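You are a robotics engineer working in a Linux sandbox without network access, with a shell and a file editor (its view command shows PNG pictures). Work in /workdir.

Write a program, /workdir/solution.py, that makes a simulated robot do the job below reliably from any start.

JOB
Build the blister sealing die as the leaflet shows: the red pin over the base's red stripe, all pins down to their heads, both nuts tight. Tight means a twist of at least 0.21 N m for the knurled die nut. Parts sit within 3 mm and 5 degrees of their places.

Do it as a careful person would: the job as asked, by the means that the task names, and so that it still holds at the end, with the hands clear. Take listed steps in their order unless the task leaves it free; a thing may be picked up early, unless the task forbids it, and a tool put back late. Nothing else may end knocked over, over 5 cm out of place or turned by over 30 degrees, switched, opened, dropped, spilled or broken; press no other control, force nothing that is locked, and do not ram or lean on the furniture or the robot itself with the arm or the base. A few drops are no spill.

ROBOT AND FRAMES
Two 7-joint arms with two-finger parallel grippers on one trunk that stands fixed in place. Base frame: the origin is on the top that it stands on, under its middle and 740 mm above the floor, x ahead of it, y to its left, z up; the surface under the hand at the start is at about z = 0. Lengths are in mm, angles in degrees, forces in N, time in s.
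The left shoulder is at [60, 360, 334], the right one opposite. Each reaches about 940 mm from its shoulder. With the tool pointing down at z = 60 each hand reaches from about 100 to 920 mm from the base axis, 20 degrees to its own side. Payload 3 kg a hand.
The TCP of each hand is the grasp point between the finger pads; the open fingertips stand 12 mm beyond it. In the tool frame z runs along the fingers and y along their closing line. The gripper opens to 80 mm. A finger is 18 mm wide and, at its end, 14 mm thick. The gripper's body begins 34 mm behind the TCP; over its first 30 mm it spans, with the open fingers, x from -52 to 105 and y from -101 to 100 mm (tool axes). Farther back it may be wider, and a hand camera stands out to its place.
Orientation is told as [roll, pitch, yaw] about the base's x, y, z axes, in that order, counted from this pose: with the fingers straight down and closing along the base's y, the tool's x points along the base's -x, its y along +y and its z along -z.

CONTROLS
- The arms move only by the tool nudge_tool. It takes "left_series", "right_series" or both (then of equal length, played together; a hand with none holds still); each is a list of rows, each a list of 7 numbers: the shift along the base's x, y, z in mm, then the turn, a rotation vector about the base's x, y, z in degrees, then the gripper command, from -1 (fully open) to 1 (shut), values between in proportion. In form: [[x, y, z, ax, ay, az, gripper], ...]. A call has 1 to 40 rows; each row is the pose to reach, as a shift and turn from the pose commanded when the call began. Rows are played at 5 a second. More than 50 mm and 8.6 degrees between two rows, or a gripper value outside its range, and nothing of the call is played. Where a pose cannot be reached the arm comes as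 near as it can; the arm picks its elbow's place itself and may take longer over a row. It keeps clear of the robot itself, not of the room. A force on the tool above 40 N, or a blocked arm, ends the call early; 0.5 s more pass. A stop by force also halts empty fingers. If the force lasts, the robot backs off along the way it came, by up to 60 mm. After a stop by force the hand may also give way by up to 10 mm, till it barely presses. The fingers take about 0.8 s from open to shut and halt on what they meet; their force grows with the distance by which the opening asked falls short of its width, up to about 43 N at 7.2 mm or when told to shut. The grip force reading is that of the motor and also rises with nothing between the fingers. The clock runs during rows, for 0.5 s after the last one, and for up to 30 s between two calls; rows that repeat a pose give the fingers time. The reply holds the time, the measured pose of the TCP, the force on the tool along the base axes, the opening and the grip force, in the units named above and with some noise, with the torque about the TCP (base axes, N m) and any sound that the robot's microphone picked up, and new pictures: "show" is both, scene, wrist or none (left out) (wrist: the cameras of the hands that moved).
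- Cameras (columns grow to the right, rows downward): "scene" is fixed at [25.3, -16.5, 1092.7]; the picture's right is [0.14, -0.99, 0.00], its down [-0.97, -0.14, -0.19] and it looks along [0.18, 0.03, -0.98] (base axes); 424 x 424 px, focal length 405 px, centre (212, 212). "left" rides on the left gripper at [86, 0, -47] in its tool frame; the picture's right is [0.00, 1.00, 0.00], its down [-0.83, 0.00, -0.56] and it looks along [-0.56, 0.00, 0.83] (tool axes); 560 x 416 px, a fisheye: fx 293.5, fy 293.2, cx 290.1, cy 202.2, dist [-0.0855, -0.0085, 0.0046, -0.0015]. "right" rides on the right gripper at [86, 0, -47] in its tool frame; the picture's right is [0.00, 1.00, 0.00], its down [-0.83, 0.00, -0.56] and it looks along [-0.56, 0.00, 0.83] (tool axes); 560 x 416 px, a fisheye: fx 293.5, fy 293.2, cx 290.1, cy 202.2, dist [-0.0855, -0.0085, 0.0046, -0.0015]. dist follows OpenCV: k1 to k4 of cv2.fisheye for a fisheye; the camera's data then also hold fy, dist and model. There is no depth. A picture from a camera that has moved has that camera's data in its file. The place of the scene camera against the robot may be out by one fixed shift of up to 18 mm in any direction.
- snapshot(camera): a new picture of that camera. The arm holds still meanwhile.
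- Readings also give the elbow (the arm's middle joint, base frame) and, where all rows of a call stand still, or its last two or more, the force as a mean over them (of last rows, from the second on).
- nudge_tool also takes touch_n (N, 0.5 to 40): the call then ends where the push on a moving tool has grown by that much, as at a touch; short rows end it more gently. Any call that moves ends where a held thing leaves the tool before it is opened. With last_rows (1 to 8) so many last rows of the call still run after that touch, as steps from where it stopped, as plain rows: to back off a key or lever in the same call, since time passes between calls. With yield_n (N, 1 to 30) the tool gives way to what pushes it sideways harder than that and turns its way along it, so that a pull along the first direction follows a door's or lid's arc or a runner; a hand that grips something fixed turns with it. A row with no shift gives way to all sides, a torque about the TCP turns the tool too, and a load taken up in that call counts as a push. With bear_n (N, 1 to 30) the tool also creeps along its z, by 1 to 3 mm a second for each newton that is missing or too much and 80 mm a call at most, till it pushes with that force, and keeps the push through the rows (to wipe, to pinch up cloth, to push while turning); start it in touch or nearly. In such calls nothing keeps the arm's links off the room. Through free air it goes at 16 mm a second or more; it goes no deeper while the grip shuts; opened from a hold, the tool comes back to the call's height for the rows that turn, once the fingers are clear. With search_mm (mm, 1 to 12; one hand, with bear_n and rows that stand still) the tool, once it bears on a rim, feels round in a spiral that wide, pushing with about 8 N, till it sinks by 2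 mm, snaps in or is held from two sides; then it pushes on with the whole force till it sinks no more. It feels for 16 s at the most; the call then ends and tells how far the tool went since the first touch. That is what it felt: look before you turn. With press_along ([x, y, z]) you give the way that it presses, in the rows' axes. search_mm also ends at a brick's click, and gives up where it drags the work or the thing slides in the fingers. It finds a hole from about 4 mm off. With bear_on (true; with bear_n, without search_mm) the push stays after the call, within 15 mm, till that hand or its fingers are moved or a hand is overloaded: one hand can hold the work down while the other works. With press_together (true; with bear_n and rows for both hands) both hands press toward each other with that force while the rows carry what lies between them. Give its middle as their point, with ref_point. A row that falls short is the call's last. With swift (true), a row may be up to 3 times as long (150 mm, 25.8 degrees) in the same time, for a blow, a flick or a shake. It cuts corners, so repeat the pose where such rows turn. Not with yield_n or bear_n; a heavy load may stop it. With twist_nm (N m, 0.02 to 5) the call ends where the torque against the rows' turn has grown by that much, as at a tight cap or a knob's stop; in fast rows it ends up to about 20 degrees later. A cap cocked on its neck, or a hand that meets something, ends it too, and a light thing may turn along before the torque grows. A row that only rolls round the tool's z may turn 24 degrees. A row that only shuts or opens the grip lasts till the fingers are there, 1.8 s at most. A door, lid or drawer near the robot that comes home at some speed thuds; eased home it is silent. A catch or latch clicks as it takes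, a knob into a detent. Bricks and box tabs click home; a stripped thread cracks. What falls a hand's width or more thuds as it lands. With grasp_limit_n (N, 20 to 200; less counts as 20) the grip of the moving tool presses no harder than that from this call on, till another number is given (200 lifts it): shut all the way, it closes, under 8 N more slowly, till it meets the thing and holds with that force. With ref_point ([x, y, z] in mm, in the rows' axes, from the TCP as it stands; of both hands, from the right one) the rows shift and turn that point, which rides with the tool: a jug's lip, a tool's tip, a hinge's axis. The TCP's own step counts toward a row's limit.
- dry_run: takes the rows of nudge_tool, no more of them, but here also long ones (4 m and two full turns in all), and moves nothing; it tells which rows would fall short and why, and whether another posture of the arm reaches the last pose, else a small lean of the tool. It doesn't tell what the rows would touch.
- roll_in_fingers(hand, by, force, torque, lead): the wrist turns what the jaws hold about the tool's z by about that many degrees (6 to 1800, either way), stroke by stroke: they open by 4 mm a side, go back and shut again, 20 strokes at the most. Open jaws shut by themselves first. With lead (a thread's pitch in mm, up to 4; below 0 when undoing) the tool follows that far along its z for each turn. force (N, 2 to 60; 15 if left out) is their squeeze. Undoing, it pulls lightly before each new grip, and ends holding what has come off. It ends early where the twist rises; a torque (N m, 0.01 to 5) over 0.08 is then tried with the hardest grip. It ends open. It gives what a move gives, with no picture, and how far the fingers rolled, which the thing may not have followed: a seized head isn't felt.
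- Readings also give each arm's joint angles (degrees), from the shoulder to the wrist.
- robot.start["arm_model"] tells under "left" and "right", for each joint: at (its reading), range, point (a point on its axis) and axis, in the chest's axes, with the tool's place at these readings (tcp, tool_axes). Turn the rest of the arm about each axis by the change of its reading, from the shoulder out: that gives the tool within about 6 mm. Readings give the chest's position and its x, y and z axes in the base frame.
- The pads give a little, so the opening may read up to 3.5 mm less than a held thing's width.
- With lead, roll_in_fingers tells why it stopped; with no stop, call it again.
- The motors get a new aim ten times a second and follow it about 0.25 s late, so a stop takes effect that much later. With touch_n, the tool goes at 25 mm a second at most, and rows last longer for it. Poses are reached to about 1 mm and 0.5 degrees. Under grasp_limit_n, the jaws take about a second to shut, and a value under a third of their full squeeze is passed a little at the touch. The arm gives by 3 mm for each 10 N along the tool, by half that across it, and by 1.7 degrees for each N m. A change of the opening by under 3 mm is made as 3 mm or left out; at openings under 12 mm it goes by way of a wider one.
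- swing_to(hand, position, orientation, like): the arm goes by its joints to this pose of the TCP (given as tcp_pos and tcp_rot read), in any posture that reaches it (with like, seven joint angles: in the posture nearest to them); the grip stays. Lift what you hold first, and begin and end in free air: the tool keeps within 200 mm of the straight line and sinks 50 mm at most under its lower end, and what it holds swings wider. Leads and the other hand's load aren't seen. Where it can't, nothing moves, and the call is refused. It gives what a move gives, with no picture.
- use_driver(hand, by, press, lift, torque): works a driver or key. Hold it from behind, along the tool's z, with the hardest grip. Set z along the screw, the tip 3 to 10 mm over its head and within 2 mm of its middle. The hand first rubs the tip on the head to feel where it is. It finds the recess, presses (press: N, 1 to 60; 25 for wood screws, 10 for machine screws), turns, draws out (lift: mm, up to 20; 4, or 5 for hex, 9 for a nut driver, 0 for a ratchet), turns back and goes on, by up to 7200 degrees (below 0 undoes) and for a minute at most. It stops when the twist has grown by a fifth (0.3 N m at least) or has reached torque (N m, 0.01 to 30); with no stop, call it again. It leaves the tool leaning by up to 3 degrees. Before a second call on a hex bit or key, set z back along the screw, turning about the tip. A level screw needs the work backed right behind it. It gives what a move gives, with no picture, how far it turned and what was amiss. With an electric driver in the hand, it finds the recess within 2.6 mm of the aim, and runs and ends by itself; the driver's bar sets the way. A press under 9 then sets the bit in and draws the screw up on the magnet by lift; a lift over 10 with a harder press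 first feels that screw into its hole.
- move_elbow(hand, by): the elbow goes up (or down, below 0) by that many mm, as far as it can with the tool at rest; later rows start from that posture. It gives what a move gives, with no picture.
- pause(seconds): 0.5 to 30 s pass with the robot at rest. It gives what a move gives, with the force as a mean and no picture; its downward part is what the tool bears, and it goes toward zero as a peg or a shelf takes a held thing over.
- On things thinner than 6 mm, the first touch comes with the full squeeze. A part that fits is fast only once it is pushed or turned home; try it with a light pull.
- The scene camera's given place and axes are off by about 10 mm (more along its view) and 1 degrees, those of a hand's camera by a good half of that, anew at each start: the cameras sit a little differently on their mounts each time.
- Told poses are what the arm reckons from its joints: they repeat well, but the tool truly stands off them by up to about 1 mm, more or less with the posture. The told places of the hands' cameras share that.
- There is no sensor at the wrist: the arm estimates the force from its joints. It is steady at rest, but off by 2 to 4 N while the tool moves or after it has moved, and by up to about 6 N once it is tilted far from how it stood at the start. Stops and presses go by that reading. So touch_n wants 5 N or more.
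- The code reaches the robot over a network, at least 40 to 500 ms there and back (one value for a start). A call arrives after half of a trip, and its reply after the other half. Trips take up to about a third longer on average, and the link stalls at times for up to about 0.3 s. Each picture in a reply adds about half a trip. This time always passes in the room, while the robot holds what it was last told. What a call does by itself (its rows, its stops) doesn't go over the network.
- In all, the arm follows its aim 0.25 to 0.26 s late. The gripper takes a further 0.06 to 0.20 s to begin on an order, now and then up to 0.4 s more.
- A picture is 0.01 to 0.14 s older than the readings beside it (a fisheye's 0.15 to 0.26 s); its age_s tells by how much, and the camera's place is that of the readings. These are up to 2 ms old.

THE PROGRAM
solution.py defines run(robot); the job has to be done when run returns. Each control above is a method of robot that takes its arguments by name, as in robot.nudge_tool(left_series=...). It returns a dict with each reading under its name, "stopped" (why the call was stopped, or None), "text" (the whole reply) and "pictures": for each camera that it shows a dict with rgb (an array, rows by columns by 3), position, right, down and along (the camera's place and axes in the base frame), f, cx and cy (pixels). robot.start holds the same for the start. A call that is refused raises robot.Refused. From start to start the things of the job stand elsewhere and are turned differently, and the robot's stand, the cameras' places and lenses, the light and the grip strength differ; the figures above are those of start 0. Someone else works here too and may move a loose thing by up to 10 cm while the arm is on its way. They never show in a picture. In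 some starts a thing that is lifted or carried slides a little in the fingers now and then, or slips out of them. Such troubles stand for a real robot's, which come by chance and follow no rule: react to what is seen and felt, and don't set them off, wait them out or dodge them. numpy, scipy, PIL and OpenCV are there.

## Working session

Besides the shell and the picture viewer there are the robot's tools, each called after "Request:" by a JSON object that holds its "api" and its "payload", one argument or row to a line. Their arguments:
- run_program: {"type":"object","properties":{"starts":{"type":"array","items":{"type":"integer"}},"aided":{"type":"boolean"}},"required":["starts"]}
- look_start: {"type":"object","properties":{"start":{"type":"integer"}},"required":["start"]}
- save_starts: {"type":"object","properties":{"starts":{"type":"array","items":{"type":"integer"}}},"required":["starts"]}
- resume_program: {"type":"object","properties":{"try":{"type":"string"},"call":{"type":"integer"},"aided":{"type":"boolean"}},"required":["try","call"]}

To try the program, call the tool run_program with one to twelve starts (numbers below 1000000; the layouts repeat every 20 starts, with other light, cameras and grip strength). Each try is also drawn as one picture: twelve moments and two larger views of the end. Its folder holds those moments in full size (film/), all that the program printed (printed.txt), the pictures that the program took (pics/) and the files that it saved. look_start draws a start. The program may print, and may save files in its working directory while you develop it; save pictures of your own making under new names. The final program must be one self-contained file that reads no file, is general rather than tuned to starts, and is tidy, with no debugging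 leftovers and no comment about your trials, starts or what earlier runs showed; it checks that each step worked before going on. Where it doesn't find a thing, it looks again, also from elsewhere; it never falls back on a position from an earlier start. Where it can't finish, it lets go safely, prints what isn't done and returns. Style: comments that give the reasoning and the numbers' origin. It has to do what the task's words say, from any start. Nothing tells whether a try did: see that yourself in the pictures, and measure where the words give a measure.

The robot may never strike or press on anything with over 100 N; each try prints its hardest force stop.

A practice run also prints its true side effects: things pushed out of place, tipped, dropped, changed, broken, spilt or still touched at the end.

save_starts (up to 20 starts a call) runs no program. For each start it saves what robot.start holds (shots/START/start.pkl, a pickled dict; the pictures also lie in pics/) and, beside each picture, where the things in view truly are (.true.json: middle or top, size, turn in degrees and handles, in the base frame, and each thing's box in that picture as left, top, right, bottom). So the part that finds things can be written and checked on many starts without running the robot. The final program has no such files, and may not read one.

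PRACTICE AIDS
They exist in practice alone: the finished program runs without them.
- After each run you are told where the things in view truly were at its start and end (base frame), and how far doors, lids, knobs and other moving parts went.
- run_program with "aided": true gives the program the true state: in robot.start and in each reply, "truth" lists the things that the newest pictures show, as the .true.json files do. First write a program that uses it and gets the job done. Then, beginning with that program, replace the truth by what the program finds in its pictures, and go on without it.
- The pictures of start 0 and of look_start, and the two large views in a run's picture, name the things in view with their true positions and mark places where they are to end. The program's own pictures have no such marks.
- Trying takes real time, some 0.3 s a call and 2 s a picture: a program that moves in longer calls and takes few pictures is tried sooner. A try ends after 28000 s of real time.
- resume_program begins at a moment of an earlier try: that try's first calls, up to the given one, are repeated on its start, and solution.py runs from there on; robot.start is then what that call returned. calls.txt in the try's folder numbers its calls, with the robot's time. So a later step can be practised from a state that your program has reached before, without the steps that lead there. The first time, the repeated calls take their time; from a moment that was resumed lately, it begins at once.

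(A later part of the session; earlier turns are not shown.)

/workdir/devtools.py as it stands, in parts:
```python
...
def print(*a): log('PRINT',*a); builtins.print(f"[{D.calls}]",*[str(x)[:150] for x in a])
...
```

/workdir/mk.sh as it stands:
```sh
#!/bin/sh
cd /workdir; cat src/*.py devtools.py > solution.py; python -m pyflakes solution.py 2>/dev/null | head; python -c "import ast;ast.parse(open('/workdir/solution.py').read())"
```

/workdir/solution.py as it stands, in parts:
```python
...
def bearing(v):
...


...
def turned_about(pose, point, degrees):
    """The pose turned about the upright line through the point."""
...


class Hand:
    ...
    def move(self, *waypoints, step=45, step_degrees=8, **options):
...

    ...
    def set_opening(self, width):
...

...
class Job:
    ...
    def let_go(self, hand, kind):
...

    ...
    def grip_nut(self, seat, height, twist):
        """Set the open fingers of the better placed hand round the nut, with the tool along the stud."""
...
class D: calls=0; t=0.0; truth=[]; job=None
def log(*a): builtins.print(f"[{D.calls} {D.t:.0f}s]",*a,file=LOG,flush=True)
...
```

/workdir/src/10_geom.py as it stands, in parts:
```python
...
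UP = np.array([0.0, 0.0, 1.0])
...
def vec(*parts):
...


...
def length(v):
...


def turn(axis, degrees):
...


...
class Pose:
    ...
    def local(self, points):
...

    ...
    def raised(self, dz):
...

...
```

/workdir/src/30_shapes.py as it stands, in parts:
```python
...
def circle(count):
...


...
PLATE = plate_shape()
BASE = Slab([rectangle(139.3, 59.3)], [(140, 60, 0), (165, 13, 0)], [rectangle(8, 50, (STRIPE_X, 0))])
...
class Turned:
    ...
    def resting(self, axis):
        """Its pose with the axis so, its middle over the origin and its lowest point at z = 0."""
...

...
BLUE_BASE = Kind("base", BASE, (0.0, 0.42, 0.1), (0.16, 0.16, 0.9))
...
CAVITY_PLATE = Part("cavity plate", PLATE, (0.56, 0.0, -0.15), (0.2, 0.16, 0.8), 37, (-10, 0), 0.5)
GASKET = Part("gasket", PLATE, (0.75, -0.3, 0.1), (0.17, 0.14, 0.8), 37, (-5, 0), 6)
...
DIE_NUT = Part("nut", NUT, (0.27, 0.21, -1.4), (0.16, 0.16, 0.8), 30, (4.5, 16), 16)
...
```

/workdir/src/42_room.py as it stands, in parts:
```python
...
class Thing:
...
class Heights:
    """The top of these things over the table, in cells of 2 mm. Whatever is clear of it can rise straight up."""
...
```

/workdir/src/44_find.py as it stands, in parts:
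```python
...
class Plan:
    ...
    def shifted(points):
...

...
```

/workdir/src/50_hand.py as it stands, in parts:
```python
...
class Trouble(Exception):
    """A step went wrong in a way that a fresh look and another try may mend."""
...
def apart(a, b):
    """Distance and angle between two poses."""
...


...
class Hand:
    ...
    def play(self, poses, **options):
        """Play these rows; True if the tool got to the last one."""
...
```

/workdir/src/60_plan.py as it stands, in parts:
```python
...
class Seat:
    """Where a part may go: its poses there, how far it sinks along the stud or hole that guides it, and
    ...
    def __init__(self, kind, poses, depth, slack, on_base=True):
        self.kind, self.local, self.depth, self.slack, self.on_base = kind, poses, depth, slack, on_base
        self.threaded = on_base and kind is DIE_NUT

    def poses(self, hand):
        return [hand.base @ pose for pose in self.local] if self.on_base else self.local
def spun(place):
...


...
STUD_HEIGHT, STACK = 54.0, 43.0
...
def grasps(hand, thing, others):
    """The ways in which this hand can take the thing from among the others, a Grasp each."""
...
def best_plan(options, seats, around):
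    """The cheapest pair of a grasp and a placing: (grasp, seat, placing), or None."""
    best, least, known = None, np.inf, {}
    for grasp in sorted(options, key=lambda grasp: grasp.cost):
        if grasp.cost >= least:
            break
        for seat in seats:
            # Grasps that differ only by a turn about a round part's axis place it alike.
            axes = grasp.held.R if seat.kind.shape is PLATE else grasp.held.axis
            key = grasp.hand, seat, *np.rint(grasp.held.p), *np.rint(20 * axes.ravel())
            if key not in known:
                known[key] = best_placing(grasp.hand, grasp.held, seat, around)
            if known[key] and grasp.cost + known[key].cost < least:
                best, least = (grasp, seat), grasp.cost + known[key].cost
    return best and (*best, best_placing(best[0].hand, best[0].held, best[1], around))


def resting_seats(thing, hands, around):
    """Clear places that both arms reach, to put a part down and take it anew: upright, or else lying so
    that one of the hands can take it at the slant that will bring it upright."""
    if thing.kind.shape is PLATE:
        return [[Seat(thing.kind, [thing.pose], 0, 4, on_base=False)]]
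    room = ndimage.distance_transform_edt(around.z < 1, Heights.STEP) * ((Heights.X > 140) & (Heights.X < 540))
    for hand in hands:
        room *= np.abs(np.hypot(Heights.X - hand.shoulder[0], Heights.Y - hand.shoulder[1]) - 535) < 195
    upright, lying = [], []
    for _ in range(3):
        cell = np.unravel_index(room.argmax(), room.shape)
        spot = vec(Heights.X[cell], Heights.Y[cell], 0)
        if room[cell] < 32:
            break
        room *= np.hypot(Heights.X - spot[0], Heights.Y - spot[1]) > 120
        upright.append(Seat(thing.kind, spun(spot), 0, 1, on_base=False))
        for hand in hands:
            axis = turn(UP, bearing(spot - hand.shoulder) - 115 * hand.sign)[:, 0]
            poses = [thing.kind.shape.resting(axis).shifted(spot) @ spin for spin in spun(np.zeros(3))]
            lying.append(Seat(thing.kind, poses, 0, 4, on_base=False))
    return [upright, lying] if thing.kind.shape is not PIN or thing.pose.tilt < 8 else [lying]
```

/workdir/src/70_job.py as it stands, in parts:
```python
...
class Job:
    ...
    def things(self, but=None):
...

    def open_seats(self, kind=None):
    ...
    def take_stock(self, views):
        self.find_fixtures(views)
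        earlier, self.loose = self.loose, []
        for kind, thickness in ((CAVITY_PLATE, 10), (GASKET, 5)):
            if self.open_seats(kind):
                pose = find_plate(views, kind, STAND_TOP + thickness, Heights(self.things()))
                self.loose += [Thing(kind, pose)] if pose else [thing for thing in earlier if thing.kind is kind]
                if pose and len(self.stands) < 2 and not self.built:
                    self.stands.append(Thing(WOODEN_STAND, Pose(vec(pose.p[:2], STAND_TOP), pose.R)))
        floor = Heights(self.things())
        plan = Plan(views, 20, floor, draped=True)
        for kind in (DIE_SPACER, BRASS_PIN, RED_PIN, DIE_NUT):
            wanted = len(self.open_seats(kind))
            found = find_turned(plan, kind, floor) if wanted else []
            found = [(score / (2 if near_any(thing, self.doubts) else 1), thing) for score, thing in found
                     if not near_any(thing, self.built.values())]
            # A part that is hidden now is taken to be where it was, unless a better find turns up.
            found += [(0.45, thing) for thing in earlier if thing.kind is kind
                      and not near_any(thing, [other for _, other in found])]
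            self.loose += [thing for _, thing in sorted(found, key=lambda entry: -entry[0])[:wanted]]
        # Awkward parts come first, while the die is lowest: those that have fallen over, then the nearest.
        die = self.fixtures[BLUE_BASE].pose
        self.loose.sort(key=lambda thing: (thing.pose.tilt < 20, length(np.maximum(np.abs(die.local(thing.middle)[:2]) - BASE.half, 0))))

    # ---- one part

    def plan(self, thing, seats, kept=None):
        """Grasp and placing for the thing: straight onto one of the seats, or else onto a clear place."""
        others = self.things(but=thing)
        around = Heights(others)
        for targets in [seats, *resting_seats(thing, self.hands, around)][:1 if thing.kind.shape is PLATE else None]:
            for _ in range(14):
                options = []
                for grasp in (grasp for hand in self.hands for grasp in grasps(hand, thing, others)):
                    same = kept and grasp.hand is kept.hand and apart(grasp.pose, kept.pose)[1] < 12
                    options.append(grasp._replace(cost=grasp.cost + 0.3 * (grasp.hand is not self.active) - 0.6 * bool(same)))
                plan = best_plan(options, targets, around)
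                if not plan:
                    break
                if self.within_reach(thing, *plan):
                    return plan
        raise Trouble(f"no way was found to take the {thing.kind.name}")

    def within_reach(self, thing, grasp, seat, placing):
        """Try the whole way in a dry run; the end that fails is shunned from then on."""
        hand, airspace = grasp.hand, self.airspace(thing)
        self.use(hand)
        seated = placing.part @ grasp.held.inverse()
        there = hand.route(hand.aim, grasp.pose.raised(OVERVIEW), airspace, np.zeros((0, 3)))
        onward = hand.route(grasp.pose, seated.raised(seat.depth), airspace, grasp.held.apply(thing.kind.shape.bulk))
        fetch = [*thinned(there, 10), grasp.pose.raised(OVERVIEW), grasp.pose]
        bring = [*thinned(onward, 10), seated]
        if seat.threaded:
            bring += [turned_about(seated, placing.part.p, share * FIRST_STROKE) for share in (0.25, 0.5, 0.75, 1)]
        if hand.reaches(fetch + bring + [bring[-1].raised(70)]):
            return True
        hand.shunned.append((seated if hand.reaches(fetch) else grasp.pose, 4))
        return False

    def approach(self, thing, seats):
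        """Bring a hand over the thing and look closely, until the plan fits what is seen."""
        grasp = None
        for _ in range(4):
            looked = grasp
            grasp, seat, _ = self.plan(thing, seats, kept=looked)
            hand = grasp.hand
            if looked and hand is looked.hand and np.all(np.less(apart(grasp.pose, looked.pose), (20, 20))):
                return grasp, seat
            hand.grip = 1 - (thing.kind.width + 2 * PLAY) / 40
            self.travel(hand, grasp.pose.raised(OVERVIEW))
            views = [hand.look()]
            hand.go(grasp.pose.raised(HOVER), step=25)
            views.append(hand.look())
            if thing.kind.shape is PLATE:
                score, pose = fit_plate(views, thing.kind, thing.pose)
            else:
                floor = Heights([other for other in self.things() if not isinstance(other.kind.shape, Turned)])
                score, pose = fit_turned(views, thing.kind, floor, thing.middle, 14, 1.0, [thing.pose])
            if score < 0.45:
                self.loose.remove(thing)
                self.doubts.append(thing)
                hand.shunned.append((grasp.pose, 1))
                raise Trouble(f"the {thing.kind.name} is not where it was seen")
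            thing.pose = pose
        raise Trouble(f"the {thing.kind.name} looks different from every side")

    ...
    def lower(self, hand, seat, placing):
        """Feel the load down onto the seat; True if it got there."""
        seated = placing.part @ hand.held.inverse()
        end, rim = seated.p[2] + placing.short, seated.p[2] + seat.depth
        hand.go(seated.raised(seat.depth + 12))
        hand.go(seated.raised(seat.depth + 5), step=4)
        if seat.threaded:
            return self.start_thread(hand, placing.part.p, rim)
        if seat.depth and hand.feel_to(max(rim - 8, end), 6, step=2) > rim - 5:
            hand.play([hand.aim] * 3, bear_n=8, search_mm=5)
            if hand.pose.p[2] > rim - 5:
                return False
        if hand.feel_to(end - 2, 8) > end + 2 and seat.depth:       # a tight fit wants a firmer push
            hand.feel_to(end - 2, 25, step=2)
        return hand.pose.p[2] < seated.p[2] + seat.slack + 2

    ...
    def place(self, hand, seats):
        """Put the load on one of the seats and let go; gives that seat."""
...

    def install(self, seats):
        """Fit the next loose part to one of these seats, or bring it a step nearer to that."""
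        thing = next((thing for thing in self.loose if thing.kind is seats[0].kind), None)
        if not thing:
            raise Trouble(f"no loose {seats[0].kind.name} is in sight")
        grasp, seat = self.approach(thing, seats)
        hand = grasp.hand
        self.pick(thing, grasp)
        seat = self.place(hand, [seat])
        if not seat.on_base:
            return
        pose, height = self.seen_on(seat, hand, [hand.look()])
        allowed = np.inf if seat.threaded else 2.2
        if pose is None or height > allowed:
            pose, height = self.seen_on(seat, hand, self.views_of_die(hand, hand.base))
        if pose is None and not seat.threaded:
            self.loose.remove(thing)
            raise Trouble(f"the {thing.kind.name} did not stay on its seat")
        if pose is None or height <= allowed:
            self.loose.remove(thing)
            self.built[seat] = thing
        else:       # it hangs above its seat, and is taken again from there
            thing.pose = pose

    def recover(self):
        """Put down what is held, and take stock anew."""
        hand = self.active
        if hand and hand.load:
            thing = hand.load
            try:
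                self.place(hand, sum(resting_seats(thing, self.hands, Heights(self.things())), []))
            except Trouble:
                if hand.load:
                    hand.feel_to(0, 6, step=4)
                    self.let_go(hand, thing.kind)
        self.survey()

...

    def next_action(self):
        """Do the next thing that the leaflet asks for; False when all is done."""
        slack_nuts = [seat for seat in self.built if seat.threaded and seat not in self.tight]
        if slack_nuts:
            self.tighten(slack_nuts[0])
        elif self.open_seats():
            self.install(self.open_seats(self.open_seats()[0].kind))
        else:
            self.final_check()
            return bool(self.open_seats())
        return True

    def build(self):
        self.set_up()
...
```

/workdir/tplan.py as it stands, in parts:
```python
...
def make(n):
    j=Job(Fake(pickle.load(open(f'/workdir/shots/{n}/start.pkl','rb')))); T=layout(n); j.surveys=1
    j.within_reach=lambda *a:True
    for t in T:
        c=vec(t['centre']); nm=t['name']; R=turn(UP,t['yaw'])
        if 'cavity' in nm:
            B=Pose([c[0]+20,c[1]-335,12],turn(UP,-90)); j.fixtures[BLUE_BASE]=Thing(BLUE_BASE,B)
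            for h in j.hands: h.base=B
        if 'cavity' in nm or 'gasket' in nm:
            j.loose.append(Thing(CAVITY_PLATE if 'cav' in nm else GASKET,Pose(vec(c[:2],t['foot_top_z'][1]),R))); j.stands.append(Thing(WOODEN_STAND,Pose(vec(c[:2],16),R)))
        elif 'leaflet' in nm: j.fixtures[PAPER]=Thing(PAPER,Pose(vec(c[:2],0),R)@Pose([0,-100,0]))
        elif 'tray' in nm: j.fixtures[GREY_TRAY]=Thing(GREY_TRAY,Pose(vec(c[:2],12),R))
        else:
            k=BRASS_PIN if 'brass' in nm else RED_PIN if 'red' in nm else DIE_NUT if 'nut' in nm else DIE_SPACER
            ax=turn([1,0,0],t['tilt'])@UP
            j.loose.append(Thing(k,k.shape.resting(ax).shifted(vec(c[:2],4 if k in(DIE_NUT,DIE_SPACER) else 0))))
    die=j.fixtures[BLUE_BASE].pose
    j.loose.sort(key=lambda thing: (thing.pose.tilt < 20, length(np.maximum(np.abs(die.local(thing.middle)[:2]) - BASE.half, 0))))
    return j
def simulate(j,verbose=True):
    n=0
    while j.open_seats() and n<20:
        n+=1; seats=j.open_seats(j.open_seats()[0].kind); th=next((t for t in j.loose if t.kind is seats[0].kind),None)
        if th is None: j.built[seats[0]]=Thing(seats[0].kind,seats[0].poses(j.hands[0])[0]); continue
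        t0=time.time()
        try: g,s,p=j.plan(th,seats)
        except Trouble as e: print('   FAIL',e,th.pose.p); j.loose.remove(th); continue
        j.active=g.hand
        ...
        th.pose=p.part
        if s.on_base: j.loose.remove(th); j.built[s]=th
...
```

```bash
cd /workdir && python - <<'E'
import re
p='src/60_plan.py'; s=open(p).read()
s=s.replace('''        self.threaded = on_base and kind is DIE_NUT
''','''        self.threaded = on_base and kind is DIE_NUT
        self.cost = 0.0         # of a resting place: that of going on from it
''')
s=s.replace('''            if known[key] and grasp.cost + known[key].cost < least:
                best, least = (grasp, seat), grasp.cost + known[key].cost
''','''            if known[key] and grasp.cost + known[key].cost + seat.cost < least:
                best, least = (grasp, seat), grasp.cost + known[key].cost + seat.cost
''')
i=s.index('def resting_seats')
s=s[:i]+'''def resting_seats(thing, hands, around, lying):
    """Clear places that both arms reach, to put a part down and take it anew: upright, or lying any way round."""
    if thing.kind.shape is PLATE:
        return [Seat(thing.kind, [thing.pose], 0, 4, on_base=False)]
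    room = ndimage.distance_transform_edt(around.z < 1, Heights.STEP) * ((Heights.X > 140) & (Heights.X < 560))
    for hand in hands:
        room *= np.abs(np.hypot(Heights.X - hand.shoulder[0], Heights.Y - hand.shoulder[1]) - 535) < 215
    seats = []
    for _ in range(5):
        cell = np.unravel_index(room.argmax(), room.shape)
        spot = vec(Heights.X[cell], Heights.Y[cell], 0)
        if room[cell] < 28:
            break
        room *= np.hypot(Heights.X - spot[0], Heights.Y - spot[1]) > 90
        for axis in circle(8) if lying else [UP]:
            poses = [thing.kind.shape.resting(axis).shifted(spot) @ spin for spin in spun(np.zeros(3))]
            seats.append(Seat(thing.kind, poses, 0, 4 if lying else 1, on_base=False))
    return seats
'''
open(p,'w').write(s)
p='src/70_job.py'; s=open(p).read()
a=s.index('    def plan(self'); b=s.index('    def within_reach')
s=s[:a]+'''    def all_grasps(self, thing, others):
        return [grasp for hand in self.hands for grasp in grasps(hand, thing, others)]

    def destinations(self, thing, seats, direct):
        """The seats themselves; failing those, resting places from which the part can go straight on to them."""
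        if direct:
            yield seats
        others = self.things(but=thing)
        around = Heights(others)
        for lying in (False, True) if isinstance(thing.kind.shape, Turned) else ():
            rests = []
            for rest in resting_seats(thing, self.hands, around, lying):
                plan = best_plan(self.all_grasps(Thing(thing.kind, rest.local[0]), others), seats, around)
                if plan:
                    rest.cost = plan[0].cost + plan[2].cost + length(rest.local[0].p - thing.pose.p) / 1000
                    rests.append(rest)
            yield sorted(rests, key=lambda rest: rest.cost)[:6]

    def plan(self, thing, seats, direct=True, kept=None):
        """Grasp, seat and placing for the thing; a grasp like the kept one is preferred."""
        others = self.things(but=thing)
        around = Heights(others)
        for targets in self.destinations(thing, seats, direct):
            for _ in range(14):
                options = []
                for grasp in self.all_grasps(thing, others):
                    same = kept and grasp.hand is kept.hand and apart(grasp.pose, kept.pose)[1] < 12
                    options.append(grasp._replace(cost=grasp.cost + 0.3 * (grasp.hand is not self.active) - 0.6 * bool(same)))
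                plan = best_plan(options, targets, around)
                if not plan:
                    break
                if self.within_reach(thing, *plan):
                    return plan
        raise Trouble(f"no way was found to take the {thing.kind.name}")

'''+s[b:]
s=s.replace('def approach(self, thing, seats):','def approach(self, thing, seats, direct):').replace('self.plan(thing, seats, kept=looked)','self.plan(thing, seats, direct, kept=looked)')
s=s.replace("hand.play([hand.aim] * 3, bear_n=8, search_mm=5)","hand.play([hand.aim] * 3, bear_n=8, search_mm=5, press_along=[0, 0, -1])")
s=s.replace('''    def install(self, seats):
        """Fit the next loose part to one of these seats, or bring it a step nearer to that."""
        thing = next((thing for thing in self.loose if thing.kind is seats[0].kind), None)
        if not thing:
            raise Trouble(f"no loose {seats[0].kind.name} is in sight")
        grasp, seat = self.approach(thing, seats)
''','''    def install(self, thing, direct=True):
        """Fit the thing to an open seat of its kind, or bring it to a place from where that can be done."""
        grasp, seat = self.approach(thing, self.open_seats(thing.kind), direct)
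''')
s=s.replace('''                self.place(hand, sum(resting_seats(thing, self.hands, Heights(self.things())), []))
''','''                around = Heights(self.things())
                self.place(hand, [seat for lying in (False, True) for seat in resting_seats(thing, self.hands, around, lying)])
''')
s=s.replace('''        elif self.open_seats():
            self.install(self.open_seats(self.open_seats()[0].kind))
''','''        elif self.open_seats():
            kind = self.open_seats()[0].kind
            in_the_way = kind is CAVITY_PLATE and self.hemmed_in()
            thing = in_the_way or next((thing for thing in self.loose if thing.kind is kind), None)
            if not thing:
                raise Trouble(f"no loose {kind.name} is in sight")
            self.install(thing, direct=not in_the_way)
''')
s=s.replace('''    def next_action(self):''','''    def gap_to_die(self, thing):
        return length(np.maximum(np.abs(self.fixtures[BLUE_BASE].pose.local(thing.middle)[:2]) - BASE.half, 0))

    def hemmed_in(self):
        """A small part so near the die that it could hardly be taken once the plates are on, if there is one."""
        stack = Thing(GASKET, self.fixtures[BLUE_BASE].pose.raised(STACK))
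        for thing in self.loose:
            if isinstance(thing.kind.shape, Turned) and self.gap_to_die(thing) < 25:
                if all(grasp.cost > 2.5 for grasp in self.all_grasps(thing, self.things(but=thing) + [stack])):
                    return thing
        return None

    def next_action(self):''')
s=s.replace('''        die = self.fixtures[BLUE_BASE].pose
        self.loose.sort(key=lambda thing: (thing.pose.tilt < 20, length(np.maximum(np.abs(die.local(thing.middle)[:2]) - BASE.half, 0))))
''','''        self.loose.sort(key=lambda thing: (thing.pose.tilt < 20, self.gap_to_die(thing)))
''')
open(p,'w').write(s)
p='tplan.py'; s=open(p).read()
s=s.replace("ax=turn([1,0,0],t['tilt'])@UP","ax=turn([1,0,0] if t['tilt']>60 else [0,-1,0],t['tilt'])@UP")
s=s.replace('''        t0=time.time()
        try: g,s,p=j.plan(th,seats)''','''        t0=time.time(); hem=seats[0].kind is CAVITY_PLATE and j.hemmed_in()
        if hem: th=hem; seats=j.open_seats(th.kind); print('   hemmed',th.pose.p)
        try: g,s,p=j.plan(th,seats,not hem)''')
open(p,'w').write(s)
E
python tplan.py q 2 12 16 17 19 1 6 11 8
```

```text
2
   brass  l 0.1+0.4 [413. 256.  14.] [  0. -90.] -> [390. 304.  13.] [   0. -135.] short 0 REST 22.3s
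   brass  r 4.0+2.7 [390. 304.  17.] [  40. -135.] -> [300.   0.  63.] [-50. 120.] short 7  0.8s
12
   hemmed [323.83 -58.     1.2 ]
   brass  l 0.2+0.5 [308. -58.  27.] [  10. -180.] -> [ 385. -101.   30.] [-27. -75.] short 0 REST 5.4s
   gasket l 1.3+0.3 [ 192. -465.   27.] [-20. -90.] -> [ 212. -130.   61.] [-20. -90.] short 0  0.3s
16
17
   brass  l 2.3+0.0 [231.  94.  32.] [0. 0.] -> [345. -16.  69.] [   0. -105.] short 0  0.8s
19
   brass  l 2.1+0.0 [ 231. -196.   32.] [0. 0.] -> [ 345. -116.   69.] [   0. -105.] short 0  0.8s
   nut    r 0.3+1.6 [ 406. -417.   20.] [10. 45.] -> [ 300. -198.   79.] [ 10. 105.] short 0  2.0s
1
6
   brass  l 1.5+0.8 [560. 143.  32.] [-30. -75.] -> [344. -40.  69.] [ -30. -105.] short 1  0.9s
11
   gasket r 1.2+0.4 [ 318. -465.   27.] [-15.  90.] -> [ 338. -130.   61.] [-15.  90.] short 0  0.4s
   brass  l 1.4+0.8 [582. 127.  32.] [-30. -75.] -> [ 344. -170.   69.] [ -30. -105.] short 1  0.9s
   nut    r 0.8+0.0 [ 401. -473.   20.] [  0. -30.] -> [440. 172.  16.] [ 0. 90.] short 0 REST 8.9s
8
   gasket l 1.3+0.3 [ 192. -465.   27.] [-20. -90.] -> [ 212. -130.   61.] [-20. -90.] short 0  0.3s
   nut    r 0.2+0.0 [ 387. -426.   20.] [ 0. 45.] -> [376. 114.  16.] [  0. 105.] short 0 REST 8.5s
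```

```bash
cd /workdir && cat > exp_torque.py <<'E'

def torque_test(job):
    seat=[s for s in job.built if s.threaded][0]
    hand,_=job.grip_nut(seat,0,Hand.MID_TWIST); hand.set_opening(0)
    def yaw():
        job.robot.snapshot(camera=hand.side); c=seat.poses(hand)[0].p
        return [t['yaw'] for t in D.truth if 'nut' in t['name'] and length(vec(t['centre'])-c)<30]
    def stroke(d,tw,step=2):
        y=bearing(hand.pose.R[:,0]); hand.move(turned_about(hand.aim,hand.aim.p,d),step_degrees=step,**({'twist_nm':tw} if tw else {}))
        log('TQ',d,tw,'turned',round((bearing(hand.pose.R[:,0])-y+180)%360-180,1),'stop',hand.stopped[12:60],'nut',yaw(),'w',hand.opening)
    log('TQ start',yaw(),hand.reply[hand.side+'_gripper_force'])
    for tw in (0.4,0.5,0.6,0.8,1.1): stroke(-20,tw)
    stroke(-30,None,6)
    stroke(60,None,6); stroke(15,None,6)
    for tw in (0.3,0.3,0.35,0.4,0.45,0.5,0.6,0.8): stroke(-24,tw)
    job.let_go(hand,DIE_NUT)
_build=Job.build
def build(job):
    _build(job)
    if len(job.tight)==2: torque_test(job)
Job.build=build
E
./mk.sh && cat exp_torque.py >> solution.py
```

```text
(no output)
```

Request:
{"api": "run_program", "payload": {
  "starts": [1,2,3,5,6,8,9,11,12,16,17,19],
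  "aided": true
}}

```text
start 1: the program ran to its end; ended at 1078 s after 466 calls; force stops 0; side effects: none; picture: runs/015_start1/film.png
truly, at the start (base frame, mm): brown cavity plate middle [230.0, 255.0, 21.0], turned -90.0 degrees; orange sealing gasket middle [230.0, -415.0, 19.0], turned -90.0 degrees; brass guide pin middle [312.0, 81.0, 18.0], turned 118.0 degrees; brass guide pin middle [202.0, 96.0, 18.0], turned -62.0 degrees; brass guide pin middle [419.0, 45.0, 18.0], turned -99.0 degrees; red stop pin middle [424.0, 233.0, 18.0], turned 54.0 degrees; die spacer middle [371.0, -213.0, 18.0], turned -91.0 degrees; die spacer middle [370.0, -263.0, 18.0], turned -91.0 degrees; knurled die nut middle [370.0, -313.0, 12.0], turned -91.0 degrees; knurled die nut middle [369.0, -368.0, 12.0], turned -91.0 degrees; die parts tray middle [370.0, -293.0, 6.0], turned -91.0 degrees; leaflet middle [550.0, -53.0, 133.0], turned -90.0 degrees
truly, at the end (base frame, mm): brown cavity plate middle [249.0, -79.0, 45.0], turned -90.0 degrees; orange sealing gasket middle [249.0, -79.0, 52.0], turned -90.0 degrees; brass guide pin middle [293.0, -119.0, 55.0], turned 75.0 degrees; brass guide pin middle [293.0, -40.0, 55.0], turned -68.0 degrees; brass guide pin middle [205.0, -80.0, 55.0], turned 157.0 degrees; red stop pin middle [249.0, -151.0, 55.0], turned -5.0 degrees; die spacer middle [250.0, -198.0, 26.0], turned -91.0 degrees; knurled die nut middle [250.0, 38.0, 63.0], turned 35.0 degrees; knurled die nut middle [250.0, -198.0, 63.0], turned -122.0 degrees
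[466] The die is built and both nuts are tight.

start 2: the program ran to its end; ended at 797 s after 411 calls; force stops 0; side effects: none; picture: runs/015_start2/film.png
truly, at the start (base frame, mm): brown cavity plate middle [230.0, 305.0, 21.0], turned -90.0 degrees; orange sealing gasket middle [230.0, -365.0, 19.0], turned -90.0 degrees; brass guide pin middle [402.0, 192.0, 18.0], turned -163.0 degrees; brass guide pin middle [413.0, 264.0, 6.0], turned -85.0 degrees; brass guide pin middle [351.0, -56.0, 18.0], turned 68.0 degrees; die spacer middle [368.0, -159.0, 18.0], turned -93.0 degrees; die spacer middle [365.0, -209.0, 18.0], turned -93.0 degrees; knurled die nut middle [363.0, -259.0, 12.0], turned -93.0 degrees; knurled die nut middle [360.0, -314.0, 12.0], turned -93.0 degrees; leaflet middle [534.0, -47.0, 133.0], turned -92.0 degrees; die parts tray middle [364.0, -239.0, 6.0], turned -93.0 degrees
truly, at the end (base frame, mm): brown cavity plate middle [251.0, -29.0, 45.0], turned -90.0 degrees; orange sealing gasket middle [123.0, -35.0, 9.0], turned -96.0 degrees; brass guide pin middle [402.0, 192.0, 18.0], turned -163.0 degrees; brass guide pin middle [413.0, 264.0, 6.0], turned -85.0 degrees; brass guide pin middle [351.0, -56.0, 18.0], turned 68.0 degrees; red stop pin middle [51.0, 93.0, 6.0], turned 88.0 degrees; die spacer middle [249.0, -148.0, 26.0], turned 178.0 degrees; knurled die nut middle [363.0, -259.0, 12.0], turned -93.0 degrees; knurled die nut middle [360.0, -314.0, 12.0], turned -93.0 degrees
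[165] the gasket slipped out of the fingers
[221] no way was found to take the gasket
[264] no way was found to take the gasket
[284] no way was found to take the gasket
[304] no way was found to take the gasket
[346] no way was found to take the gasket
[368] no way was found to take the gasket
[389] no way was found to take the gasket
[409] no way was found to take the gasket
[411] Not done: a gasket is not fitted; a brass pin is not fitted; a brass pin is not fitted; a brass pin is not fitted; a red pin is not fitted; a nut is n

start 3: the program ran to its end; ended at 1083 s after 517 calls; force stops 0; side effects: none; picture: runs/015_start3/film.png
truly, at the start (base frame, mm): brown cavity plate middle [280.0, 355.0, 21.0], turned -90.0 degrees; orange sealing gasket middle [280.0, -315.0, 19.0], turned -90.0 degrees; brass guide pin middle [351.0, 166.0, 18.0], turned 141.0 degrees; brass guide pin middle [559.0, 323.0, 18.0], turned 179.0 degrees; red stop pin middle [381.0, 351.0, 18.0], turned -156.0 degrees; die spacer middle [410.0, -181.0, 18.0], turned -83.0 degrees; die spacer middle [416.0, -231.0, 18.0], turned -83.0 degrees; knurled die nut middle [422.0, -281.0, 12.0], turned -83.0 degrees; knurled die nut middle [428.0, -335.0, 12.0], turned -83.0 degrees; leaflet middle [600.0, -27.0, 133.0], turned -89.0 degrees; die parts tray middle [419.0, -261.0, 6.0], turned -83.0 degrees
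truly, at the end (base frame, mm): brown cavity plate middle [300.0, 21.0, 45.0], turned -90.0 degrees; orange sealing gasket middle [300.0, 21.0, 52.0], turned -90.0 degrees; brass guide pin middle [344.0, 61.0, 55.0], turned 45.0 degrees; brass guide pin middle [344.0, -19.0, 55.0], turned 141.0 degrees; brass guide pin middle [256.0, 21.0, 55.0], turned 122.0 degrees; red stop pin middle [300.0, -51.0, 55.0], turned 107.0 degrees; die spacer middle [300.0, -97.0, 26.0], turned -69.0 degrees; knurled die nut middle [300.0, -98.0, 63.0], turned 28.0 degrees; knurled die nut middle [300.0, 138.0, 63.0], turned 50.0 degrees
[70] the spacer slipped out of the fingers
[517] The die is built and both nuts are tight.

start 5: the program ran to its end; ended at 1080 s after 481 calls; force stops 1, the hardest at 70 N; side effects: none; picture: runs/015_start5/film.png
truly, at the start (base frame, mm): brown cavity plate middle [230.0, 305.0, 21.0], turned -90.0 degrees; orange sealing gasket middle [230.0, -365.0, 19.0], turned -90.0 degrees; brass guide pin middle [353.0, 19.0, 18.0], turned -147.0 degrees; brass guide pin middle [395.0, -5.0, 18.0], turned -48.0 degrees; die spacer middle [374.0, -102.0, 18.0], turned -99.0 degrees; die spacer middle [366.0, -151.0, 18.0], turned -99.0 degrees; knurled die nut middle [358.0, -200.0, 12.0], turned -99.0 degrees; knurled die nut middle [349.0, -255.0, 12.0], turned -99.0 degrees; leaflet middle [565.0, -140.0, 133.0], turned -90.0 degrees; die parts tray middle [361.0, -181.0, 6.0], turned -99.0 degrees
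truly, at the end (base frame, mm): brown cavity plate middle [250.0, -30.0, 45.0], turned -90.0 degrees; orange sealing gasket middle [251.0, -29.0, 53.0], turned -90.0 degrees; brass guide pin middle [294.0, -70.0, 55.0], turned -172.0 degrees; brass guide pin middle [295.0, 11.0, 55.0], turned -21.0 degrees; brass guide pin middle [207.0, -29.0, 55.0], turned 11.0 degrees; red stop pin middle [250.0, -101.0, 55.0], turned -40.0 degrees; die spacer middle [250.0, -148.0, 26.0], turned -113.0 degrees; knurled die nut middle [250.0, 88.0, 63.0], turned -61.0 degrees; knurled die nut middle [250.0, -148.0, 63.0], turned -78.0 degrees
[481] The die is built and both nuts are tight.

start 6: the program ran to its end; ended at 1216 s after 448 calls; force stops 0; side effects: none; picture: runs/015_start6/film.png
truly, at the start (base frame, mm): brown cavity plate middle [280.0, 255.0, 21.0], turned -90.0 degrees; orange sealing gasket middle [280.0, -415.0, 19.0], turned -90.0 degrees; brass guide pin middle [400.0, -50.0, 18.0], turned -110.0 degrees; brass guide pin middle [560.0, 143.0, 18.0], turned -119.0 degrees; red stop pin middle [363.0, 64.0, 18.0], turned 89.0 degrees; die spacer middle [430.0, -165.0, 18.0], turned -87.0 degrees; die spacer middle [432.0, -215.0, 18.0], turned -87.0 degrees; knurled die nut middle [434.0, -265.0, 12.0], turned -87.0 degrees; knurled die nut middle [437.0, -320.0, 12.0], turned -87.0 degrees; leaflet middle [611.0, -104.0, 133.0], turned -92.0 degrees; die parts tray middle [434.0, -245.0, 6.0], turned -87.0 degrees
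truly, at the end (base frame, mm): brown cavity plate middle [300.0, -79.0, 45.0], turned -90.0 degrees; orange sealing gasket middle [300.0, -79.0, 53.0], turned -90.0 degrees; brass guide pin middle [344.0, -119.0, 55.0], turned -124.0 degrees; brass guide pin middle [344.0, -39.0, 55.0], turned -90.0 degrees; brass guide pin middle [256.0, -79.0, 55.0], turned -163.0 degrees; red stop pin middle [300.0, -151.0, 55.0], turned 119.0 degrees; die spacer middle [300.0, -198.0, 26.0], turned -103.0 degrees; die spacer middle [300.0, 38.0, 26.0], turned -57.0 degrees; knurled die nut middle [300.0, -198.0, 63.0], turned -84.0 degrees; knurled die nut middle [300.0, 38.0, 63.0], turned 62.0 degrees
[448] The die is built and both nuts are tight.

start 8: the program ran to its end; ended at 1082 s after 569 calls; force stops 1, the hardest at 54 N; side effects: none; picture: runs/015_start8/film.png
truly, at the start (base frame, mm): brown cavity plate middle [230.0, 205.0, 21.0], turned -90.0 degrees; orange sealing gasket middle [230.0, -465.0, 19.0], turned -90.0 degrees; brass guide pin middle [424.0, 264.0, 18.0], turned 42.0 degrees; brass guide pin middle [499.0, 146.0, 18.0], turned 67.0 degrees; brass guide pin middle [422.0, 217.0, 18.0], turned -113.0 degrees; red stop pin middle [106.0, -177.0, 18.0], turned -4.0 degrees; die spacer middle [367.0, -272.0, 18.0], turned -83.0 degrees; die spacer middle [373.0, -322.0, 18.0], turned -83.0 degrees; knurled die nut middle [380.0, -372.0, 12.0], turned -83.0 degrees; knurled die nut middle [387.0, -426.0, 12.0], turned -83.0 degrees; leaflet middle [561.0, -150.0, 133.0], turned -89.0 degrees; die parts tray middle [377.0, -352.0, 6.0], turned -83.0 degrees
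truly, at the end (base frame, mm): brown cavity plate middle [249.0, -131.0, 45.0], turned -90.0 degrees; orange sealing gasket middle [250.0, -131.0, 53.0], turned -90.0 degrees; brass guide pin middle [424.0, 264.0, 18.0], turned 42.0 degrees; brass guide pin middle [202.0, -134.0, 65.0], turned -179.0 degrees; red stop pin middle [106.0, -177.0, 18.0], turned -4.0 degrees; die spacer middle [250.0, -248.0, 26.0], turned -97.0 degrees; knurled die nut middle [380.0, -372.0, 12.0], turned -83.0 degrees; knurled die nut middle [387.0, -426.0, 12.0], turned -83.0 degrees
[92] the spacer is not where it was seen
[292] the brass pin did not stay on its seat
[321] the brass pin is not where it was seen
[341] no way was found to take the brass pin
[386] the brass pin is not where it was seen
[465] the brass pin is not where it was seen
[495] the brass pin is not where it was seen
[524] the brass pin is not where it was seen
[546] no way was found to take the brass pin
[567] no way was found to take the brass pin
[569] Not done: a brass pin is not fitted; a brass pin is not fitted; a red pin is not fitted; a nut is not fitted; a nut is not fitted

start 9: the program ran to its end; ended at 932 s after 445 calls; force stops 0; side effects: none; picture: runs/015_start9/film.png
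truly, at the start (base frame, mm): brown cavity plate middle [280.0, 255.0, 21.0], turned -90.0 degrees; orange sealing gasket middle [280.0, -415.0, 19.0], turned -90.0 degrees; brass guide pin middle [342.0, 92.0, 18.0], turned -105.0 degrees; brass guide pin middle [460.0, -88.0, 18.0], turned -100.0 degrees; brass guide pin middle [372.0, 329.0, 18.0], turned 120.0 degrees; red stop pin middle [388.0, 27.0, 18.0], turned 7.0 degrees; die spacer middle [422.0, -187.0, 18.0], turned -95.0 degrees; die spacer middle [418.0, -237.0, 18.0], turned -95.0 degrees; knurled die nut middle [414.0, -286.0, 12.0], turned -95.0 degrees; knurled die nut middle [409.0, -341.0, 12.0], turned -95.0 degrees; leaflet middle [608.0, -107.0, 133.0], turned -91.0 degrees; die parts tray middle [415.0, -266.0, 6.0], turned -95.0 degrees
truly, at the end (base frame, mm): brown cavity plate middle [300.0, -79.0, 45.0], turned -90.0 degrees; orange sealing gasket middle [300.0, -79.0, 53.0], turned -90.0 degrees; brass guide pin middle [344.0, -119.0, 55.0], turned -124.0 degrees; brass guide pin middle [344.0, -39.0, 55.0], turned -174.0 degrees; brass guide pin middle [256.0, -79.0, 55.0], turned 45.0 degrees; red stop pin middle [300.0, -151.0, 55.0], turned 66.0 degrees; die spacer middle [300.0, -198.0, 26.0], turned -95.0 degrees; knurled die nut middle [300.0, -198.0, 63.0], turned -91.0 degrees; knurled die nut middle [300.0, 38.0, 63.0], turned 71.0 degrees
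[445] The die is built and both nuts are tight.

start 11: the program ran to its end; ended at 1017 s after 544 calls; force stops 0; side effects: none; picture: runs/015_start11/film.png
truly, at the start (base frame, mm): brown cavity plate middle [280.0, 205.0, 21.0], turned -90.0 degrees; orange sealing gasket middle [280.0, -465.0, 19.0], turned -90.0 degrees; brass guide pin middle [582.0, 127.0, 18.0], turned 82.0 degrees; brass guide pin middle [237.0, 44.0, 18.0], turned -5.0 degrees; red stop pin middle [408.0, -177.0, 18.0], turned 126.0 degrees; die spacer middle [394.0, -320.0, 18.0], turned -86.0 degrees; die spacer middle [397.0, -370.0, 18.0], turned -86.0 degrees; knurled die nut middle [400.0, -420.0, 12.0], turned -86.0 degrees; knurled die nut middle [404.0, -475.0, 12.0], turned -86.0 degrees; leaflet middle [598.0, -133.0, 133.0], turned -88.0 degrees; die parts tray middle [399.0, -400.0, 6.0], turned -86.0 degrees
truly, at the end (base frame, mm): brown cavity plate middle [300.0, -129.0, 45.0], turned -90.0 degrees; orange sealing gasket middle [300.0, -129.0, 53.0], turned -90.0 degrees; brass guide pin middle [256.0, -129.0, 55.0], turned -77.0 degrees; brass guide pin middle [344.0, -89.0, 55.0], turned -8.0 degrees; red stop pin middle [408.0, -177.0, 18.0], turned 126.0 degrees; die spacer middle [300.0, -247.0, 26.0], turned -116.0 degrees; knurled die nut middle [400.0, -420.0, 12.0], turned -86.0 degrees; knurled die nut middle [404.0, -475.0, 12.0], turned -86.0 degrees; die parts tray middle [399.0, -400.0, 6.0], turned -86.0 degrees
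[180] the brass pin is not where it was seen
[278] the brass pin slipped out of the fingers
[308] the brass pin is not where it was seen
[336] the brass pin is not where it was seen
[372] the brass pin is not where it was seen
[402] the brass pin is not where it was seen
[450] the brass pin is not where it was seen
[480] the brass pin is not where it was seen
[511] the brass pin is not where it was seen
[542] the brass pin is not where it was seen
[544] Not done: a brass pin is not fitted; a red pin is not fitted; a nut is not fitted; a nut is not fitted

start 12: the program ran to its end; ended at 1933 s after 923 calls; force stops 1, the hardest at 40 N; side effects: none; picture: runs/015_start12/film.png
truly, at the start (base frame, mm): brown cavity plate middle [230.0, 205.0, 21.0], turned -90.0 degrees; orange sealing gasket middle [230.0, -465.0, 19.0], turned -90.0 degrees; brass guide pin middle [313.0, -58.0, 16.0], turned 13.0 degrees; brass guide pin middle [502.0, 119.0, 18.0], turned -78.0 degrees; brass guide pin middle [406.0, -24.0, 18.0], turned -177.0 degrees; red stop pin middle [464.0, 144.0, 18.0], turned -153.0 degrees; die spacer middle [383.0, -220.0, 18.0], turned -93.0 degrees; die spacer middle [380.0, -270.0, 18.0], turned -93.0 degrees; knurled die nut middle [378.0, -319.0, 12.0], turned -93.0 degrees; knurled die nut middle [375.0, -374.0, 12.0], turned -93.0 degrees; leaflet middle [565.0, -182.0, 133.0], turned -91.0 degrees; die parts tray middle [379.0, -300.0, 6.0], turned -93.0 degrees
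truly, at the end (base frame, mm): brown cavity plate middle [249.0, -130.0, 45.0], turned -90.0 degrees; orange sealing gasket middle [249.0, -130.0, 53.0], turned -90.0 degrees; brass guide pin middle [293.0, -170.0, 55.0], turned 70.0 degrees; brass guide pin middle [293.0, -90.0, 55.0], turned -32.0 degrees; brass guide pin middle [206.0, -130.0, 55.0], turned 93.0 degrees; red stop pin middle [249.0, -202.0, 55.0], turned 132.0 degrees; die spacer middle [250.0, -247.0, 26.0], turned -108.0 degrees; knurled die nut middle [378.0, -319.0, 12.0], turned -93.0 degrees; knurled die nut middle [375.0, -374.0, 12.0], turned -93.0 degrees
[145] the brass pin slipped out of the fingers
[202] the brass pin sits badly in the fingers
[294] no way was found to take the gasket
[519] the brass pin slipped out of the fingers
[757] no way was found to take the red pin
[789] no way was found to take the red pin
[810] no way was found to take the red pin
[838] no way was found to take the red pin
[868] no way was found to take the red pin
[899] no way was found to take the red pin
[921] no way was found to take the red pin
[923] Not done: a red pin is not fitted; a nut is not fitted; a nut is not fitted

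start 16: the program ran to its end; ended at 1115 s after 514 calls; force stops 0; side effects: none; picture: runs/015_start16/film.png
truly, at the start (base frame, mm): brown cavity plate middle [280.0, 305.0, 21.0], turned -90.0 degrees; orange sealing gasket middle [280.0, -365.0, 19.0], turned -90.0 degrees; brass guide pin middle [240.0, 114.0, 18.0], turned -122.0 degrees; brass guide pin middle [393.0, -3.0, 18.0], turned -154.0 degrees; brass guide pin middle [449.0, 172.0, 18.0], turned 114.0 degrees; red stop pin middle [378.0, 361.0, 18.0], turned 19.0 degrees; die spacer middle [431.0, -206.0, 18.0], turned -100.0 degrees; die spacer middle [422.0, -255.0, 18.0], turned -100.0 degrees; knurled die nut middle [414.0, -305.0, 12.0], turned -100.0 degrees; knurled die nut middle [405.0, -359.0, 12.0], turned -100.0 degrees; leaflet middle [599.0, -30.0, 133.0], turned -90.0 degrees; die parts tray middle [417.0, -285.0, 6.0], turned -100.0 degrees
truly, at the end (base frame, mm): brown cavity plate middle [299.0, -29.0, 45.0], turned -90.0 degrees; orange sealing gasket middle [300.0, -29.0, 52.0], turned -90.0 degrees; brass guide pin middle [344.0, -69.0, 55.0], turned -167.0 degrees; brass guide pin middle [343.0, 10.0, 55.0], turned -98.0 degrees; brass guide pin middle [256.0, -29.0, 55.0], turned 30.0 degrees; red stop pin middle [299.0, -101.0, 55.0], turned -45.0 degrees; die spacer middle [300.0, -148.0, 26.0], turned -73.0 degrees; knurled die nut middle [300.0, -148.0, 63.0], turned 5.0 degrees; knurled die nut middle [300.0, 88.0, 63.0], turned 57.0 degrees
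[173] the gasket slipped out of the fingers
[223] no way was found to take the brass pin
[514] The die is built and both nuts are tight.

start 17: the program ran to its end; ended at 1333 s after 482 calls; force stops 0; side effects: none; picture: runs/015_start17/film.png
truly, at the start (base frame, mm): brown cavity plate middle [280.0, 355.0, 21.0], turned -90.0 degrees; orange sealing gasket middle [280.0, -315.0, 19.0], turned -90.0 degrees; brass guide pin middle [235.0, 94.0, 18.0], turned 14.0 degrees; brass guide pin middle [404.0, -44.0, 18.0], turned 151.0 degrees; brass guide pin middle [363.0, 232.0, 18.0], turned -98.0 degrees; die spacer middle [410.0, -160.0, 18.0], turned -79.0 degrees; die spacer middle [419.0, -210.0, 18.0], turned -79.0 degrees; knurled die nut middle [429.0, -259.0, 12.0], turned -79.0 degrees; knurled die nut middle [439.0, -313.0, 12.0], turned -79.0 degrees; leaflet middle [606.0, 4.0, 133.0], turned -89.0 degrees; die parts tray middle [425.0, -239.0, 6.0], turned -79.0 degrees
truly, at the end (base frame, mm): brown cavity plate middle [300.0, 20.0, 45.0], turned -90.0 degrees; orange sealing gasket middle [300.0, 21.0, 53.0], turned -90.0 degrees; brass guide pin middle [344.0, -20.0, 55.0], turned -92.0 degrees; brass guide pin middle [344.0, 60.0, 55.0], turned 121.0 degrees; brass guide pin middle [256.0, 20.0, 55.0], turned -167.0 degrees; red stop pin middle [299.0, -52.0, 55.0], turned -93.0 degrees; die spacer middle [299.0, -98.0, 26.0], turned -78.0 degrees; knurled die nut middle [300.0, -98.0, 63.0], turned 17.0 degrees; knurled die nut middle [300.0, 138.0, 63.0], turned 71.0 degrees
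[482] The die is built and both nuts are tight.

start 19: the program ran to its end; ended at 689 s after 285 calls; force stops 0; side effects: none; picture: runs/015_start19/film.png
truly, at the start (base frame, mm): brown cavity plate middle [280.0, 255.0, 21.0], turned -90.0 degrees; orange sealing gasket middle [280.0, -415.0, 19.0], turned -90.0 degrees; brass guide pin middle [372.0, 237.0, 18.0], turned 15.0 degrees; brass guide pin middle [235.0, -196.0, 18.0], turned -149.0 degrees; red stop pin middle [388.0, -47.0, 18.0], turned 42.0 degrees; die spacer middle [394.0, -263.0, 18.0], turned -86.0 degrees; die spacer middle [398.0, -313.0, 18.0], turned -86.0 degrees; knurled die nut middle [402.0, -363.0, 12.0], turned -86.0 degrees; knurled die nut middle [406.0, -417.0, 12.0], turned -86.0 degrees; leaflet middle [550.0, 37.0, 133.0], turned -86.0 degrees; die parts tray middle [400.0, -343.0, 6.0], turned -86.0 degrees
truly, at the end (base frame, mm): brown cavity plate middle [280.0, 255.0, 21.0], turned -90.0 degrees; orange sealing gasket middle [280.0, -415.0, 19.0], turned -90.0 degrees; brass guide pin middle [372.0, 237.0, 18.0], turned 15.0 degrees; brass guide pin middle [78.0, 59.0, 18.0], turned 115.0 degrees; brass guide pin middle [235.0, -196.0, 18.0], turned -149.0 degrees; red stop pin middle [388.0, -47.0, 18.0], turned 42.0 degrees; die spacer middle [300.0, -198.0, 26.0], turned -85.0 degrees; die spacer middle [385.0, -343.0, 15.0], turned 138.0 degrees; knurled die nut middle [402.0, -363.0, 12.0], turned -86.0 degrees; knurled die nut middle [406.0, -417.0, 12.0], turned -86.0 degrees
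[100] the spacer slipped out of the fingers
[120] no way was found to take the spacer
[141] no way was found to take the spacer
[162] no way was found to take the spacer
[192] the spacer is not where it was seen
[214] no way was found to take the spacer
[242] the spacer is not where it was seen
[263] no way was found to take the spacer
[283] no way was found to take the spacer
[285] Not done: a spacer is not fitted; a cavity plate is not fitted; a gasket is not fitted; a brass pin is not fitted; a brass pin is not fitted; a brass
```

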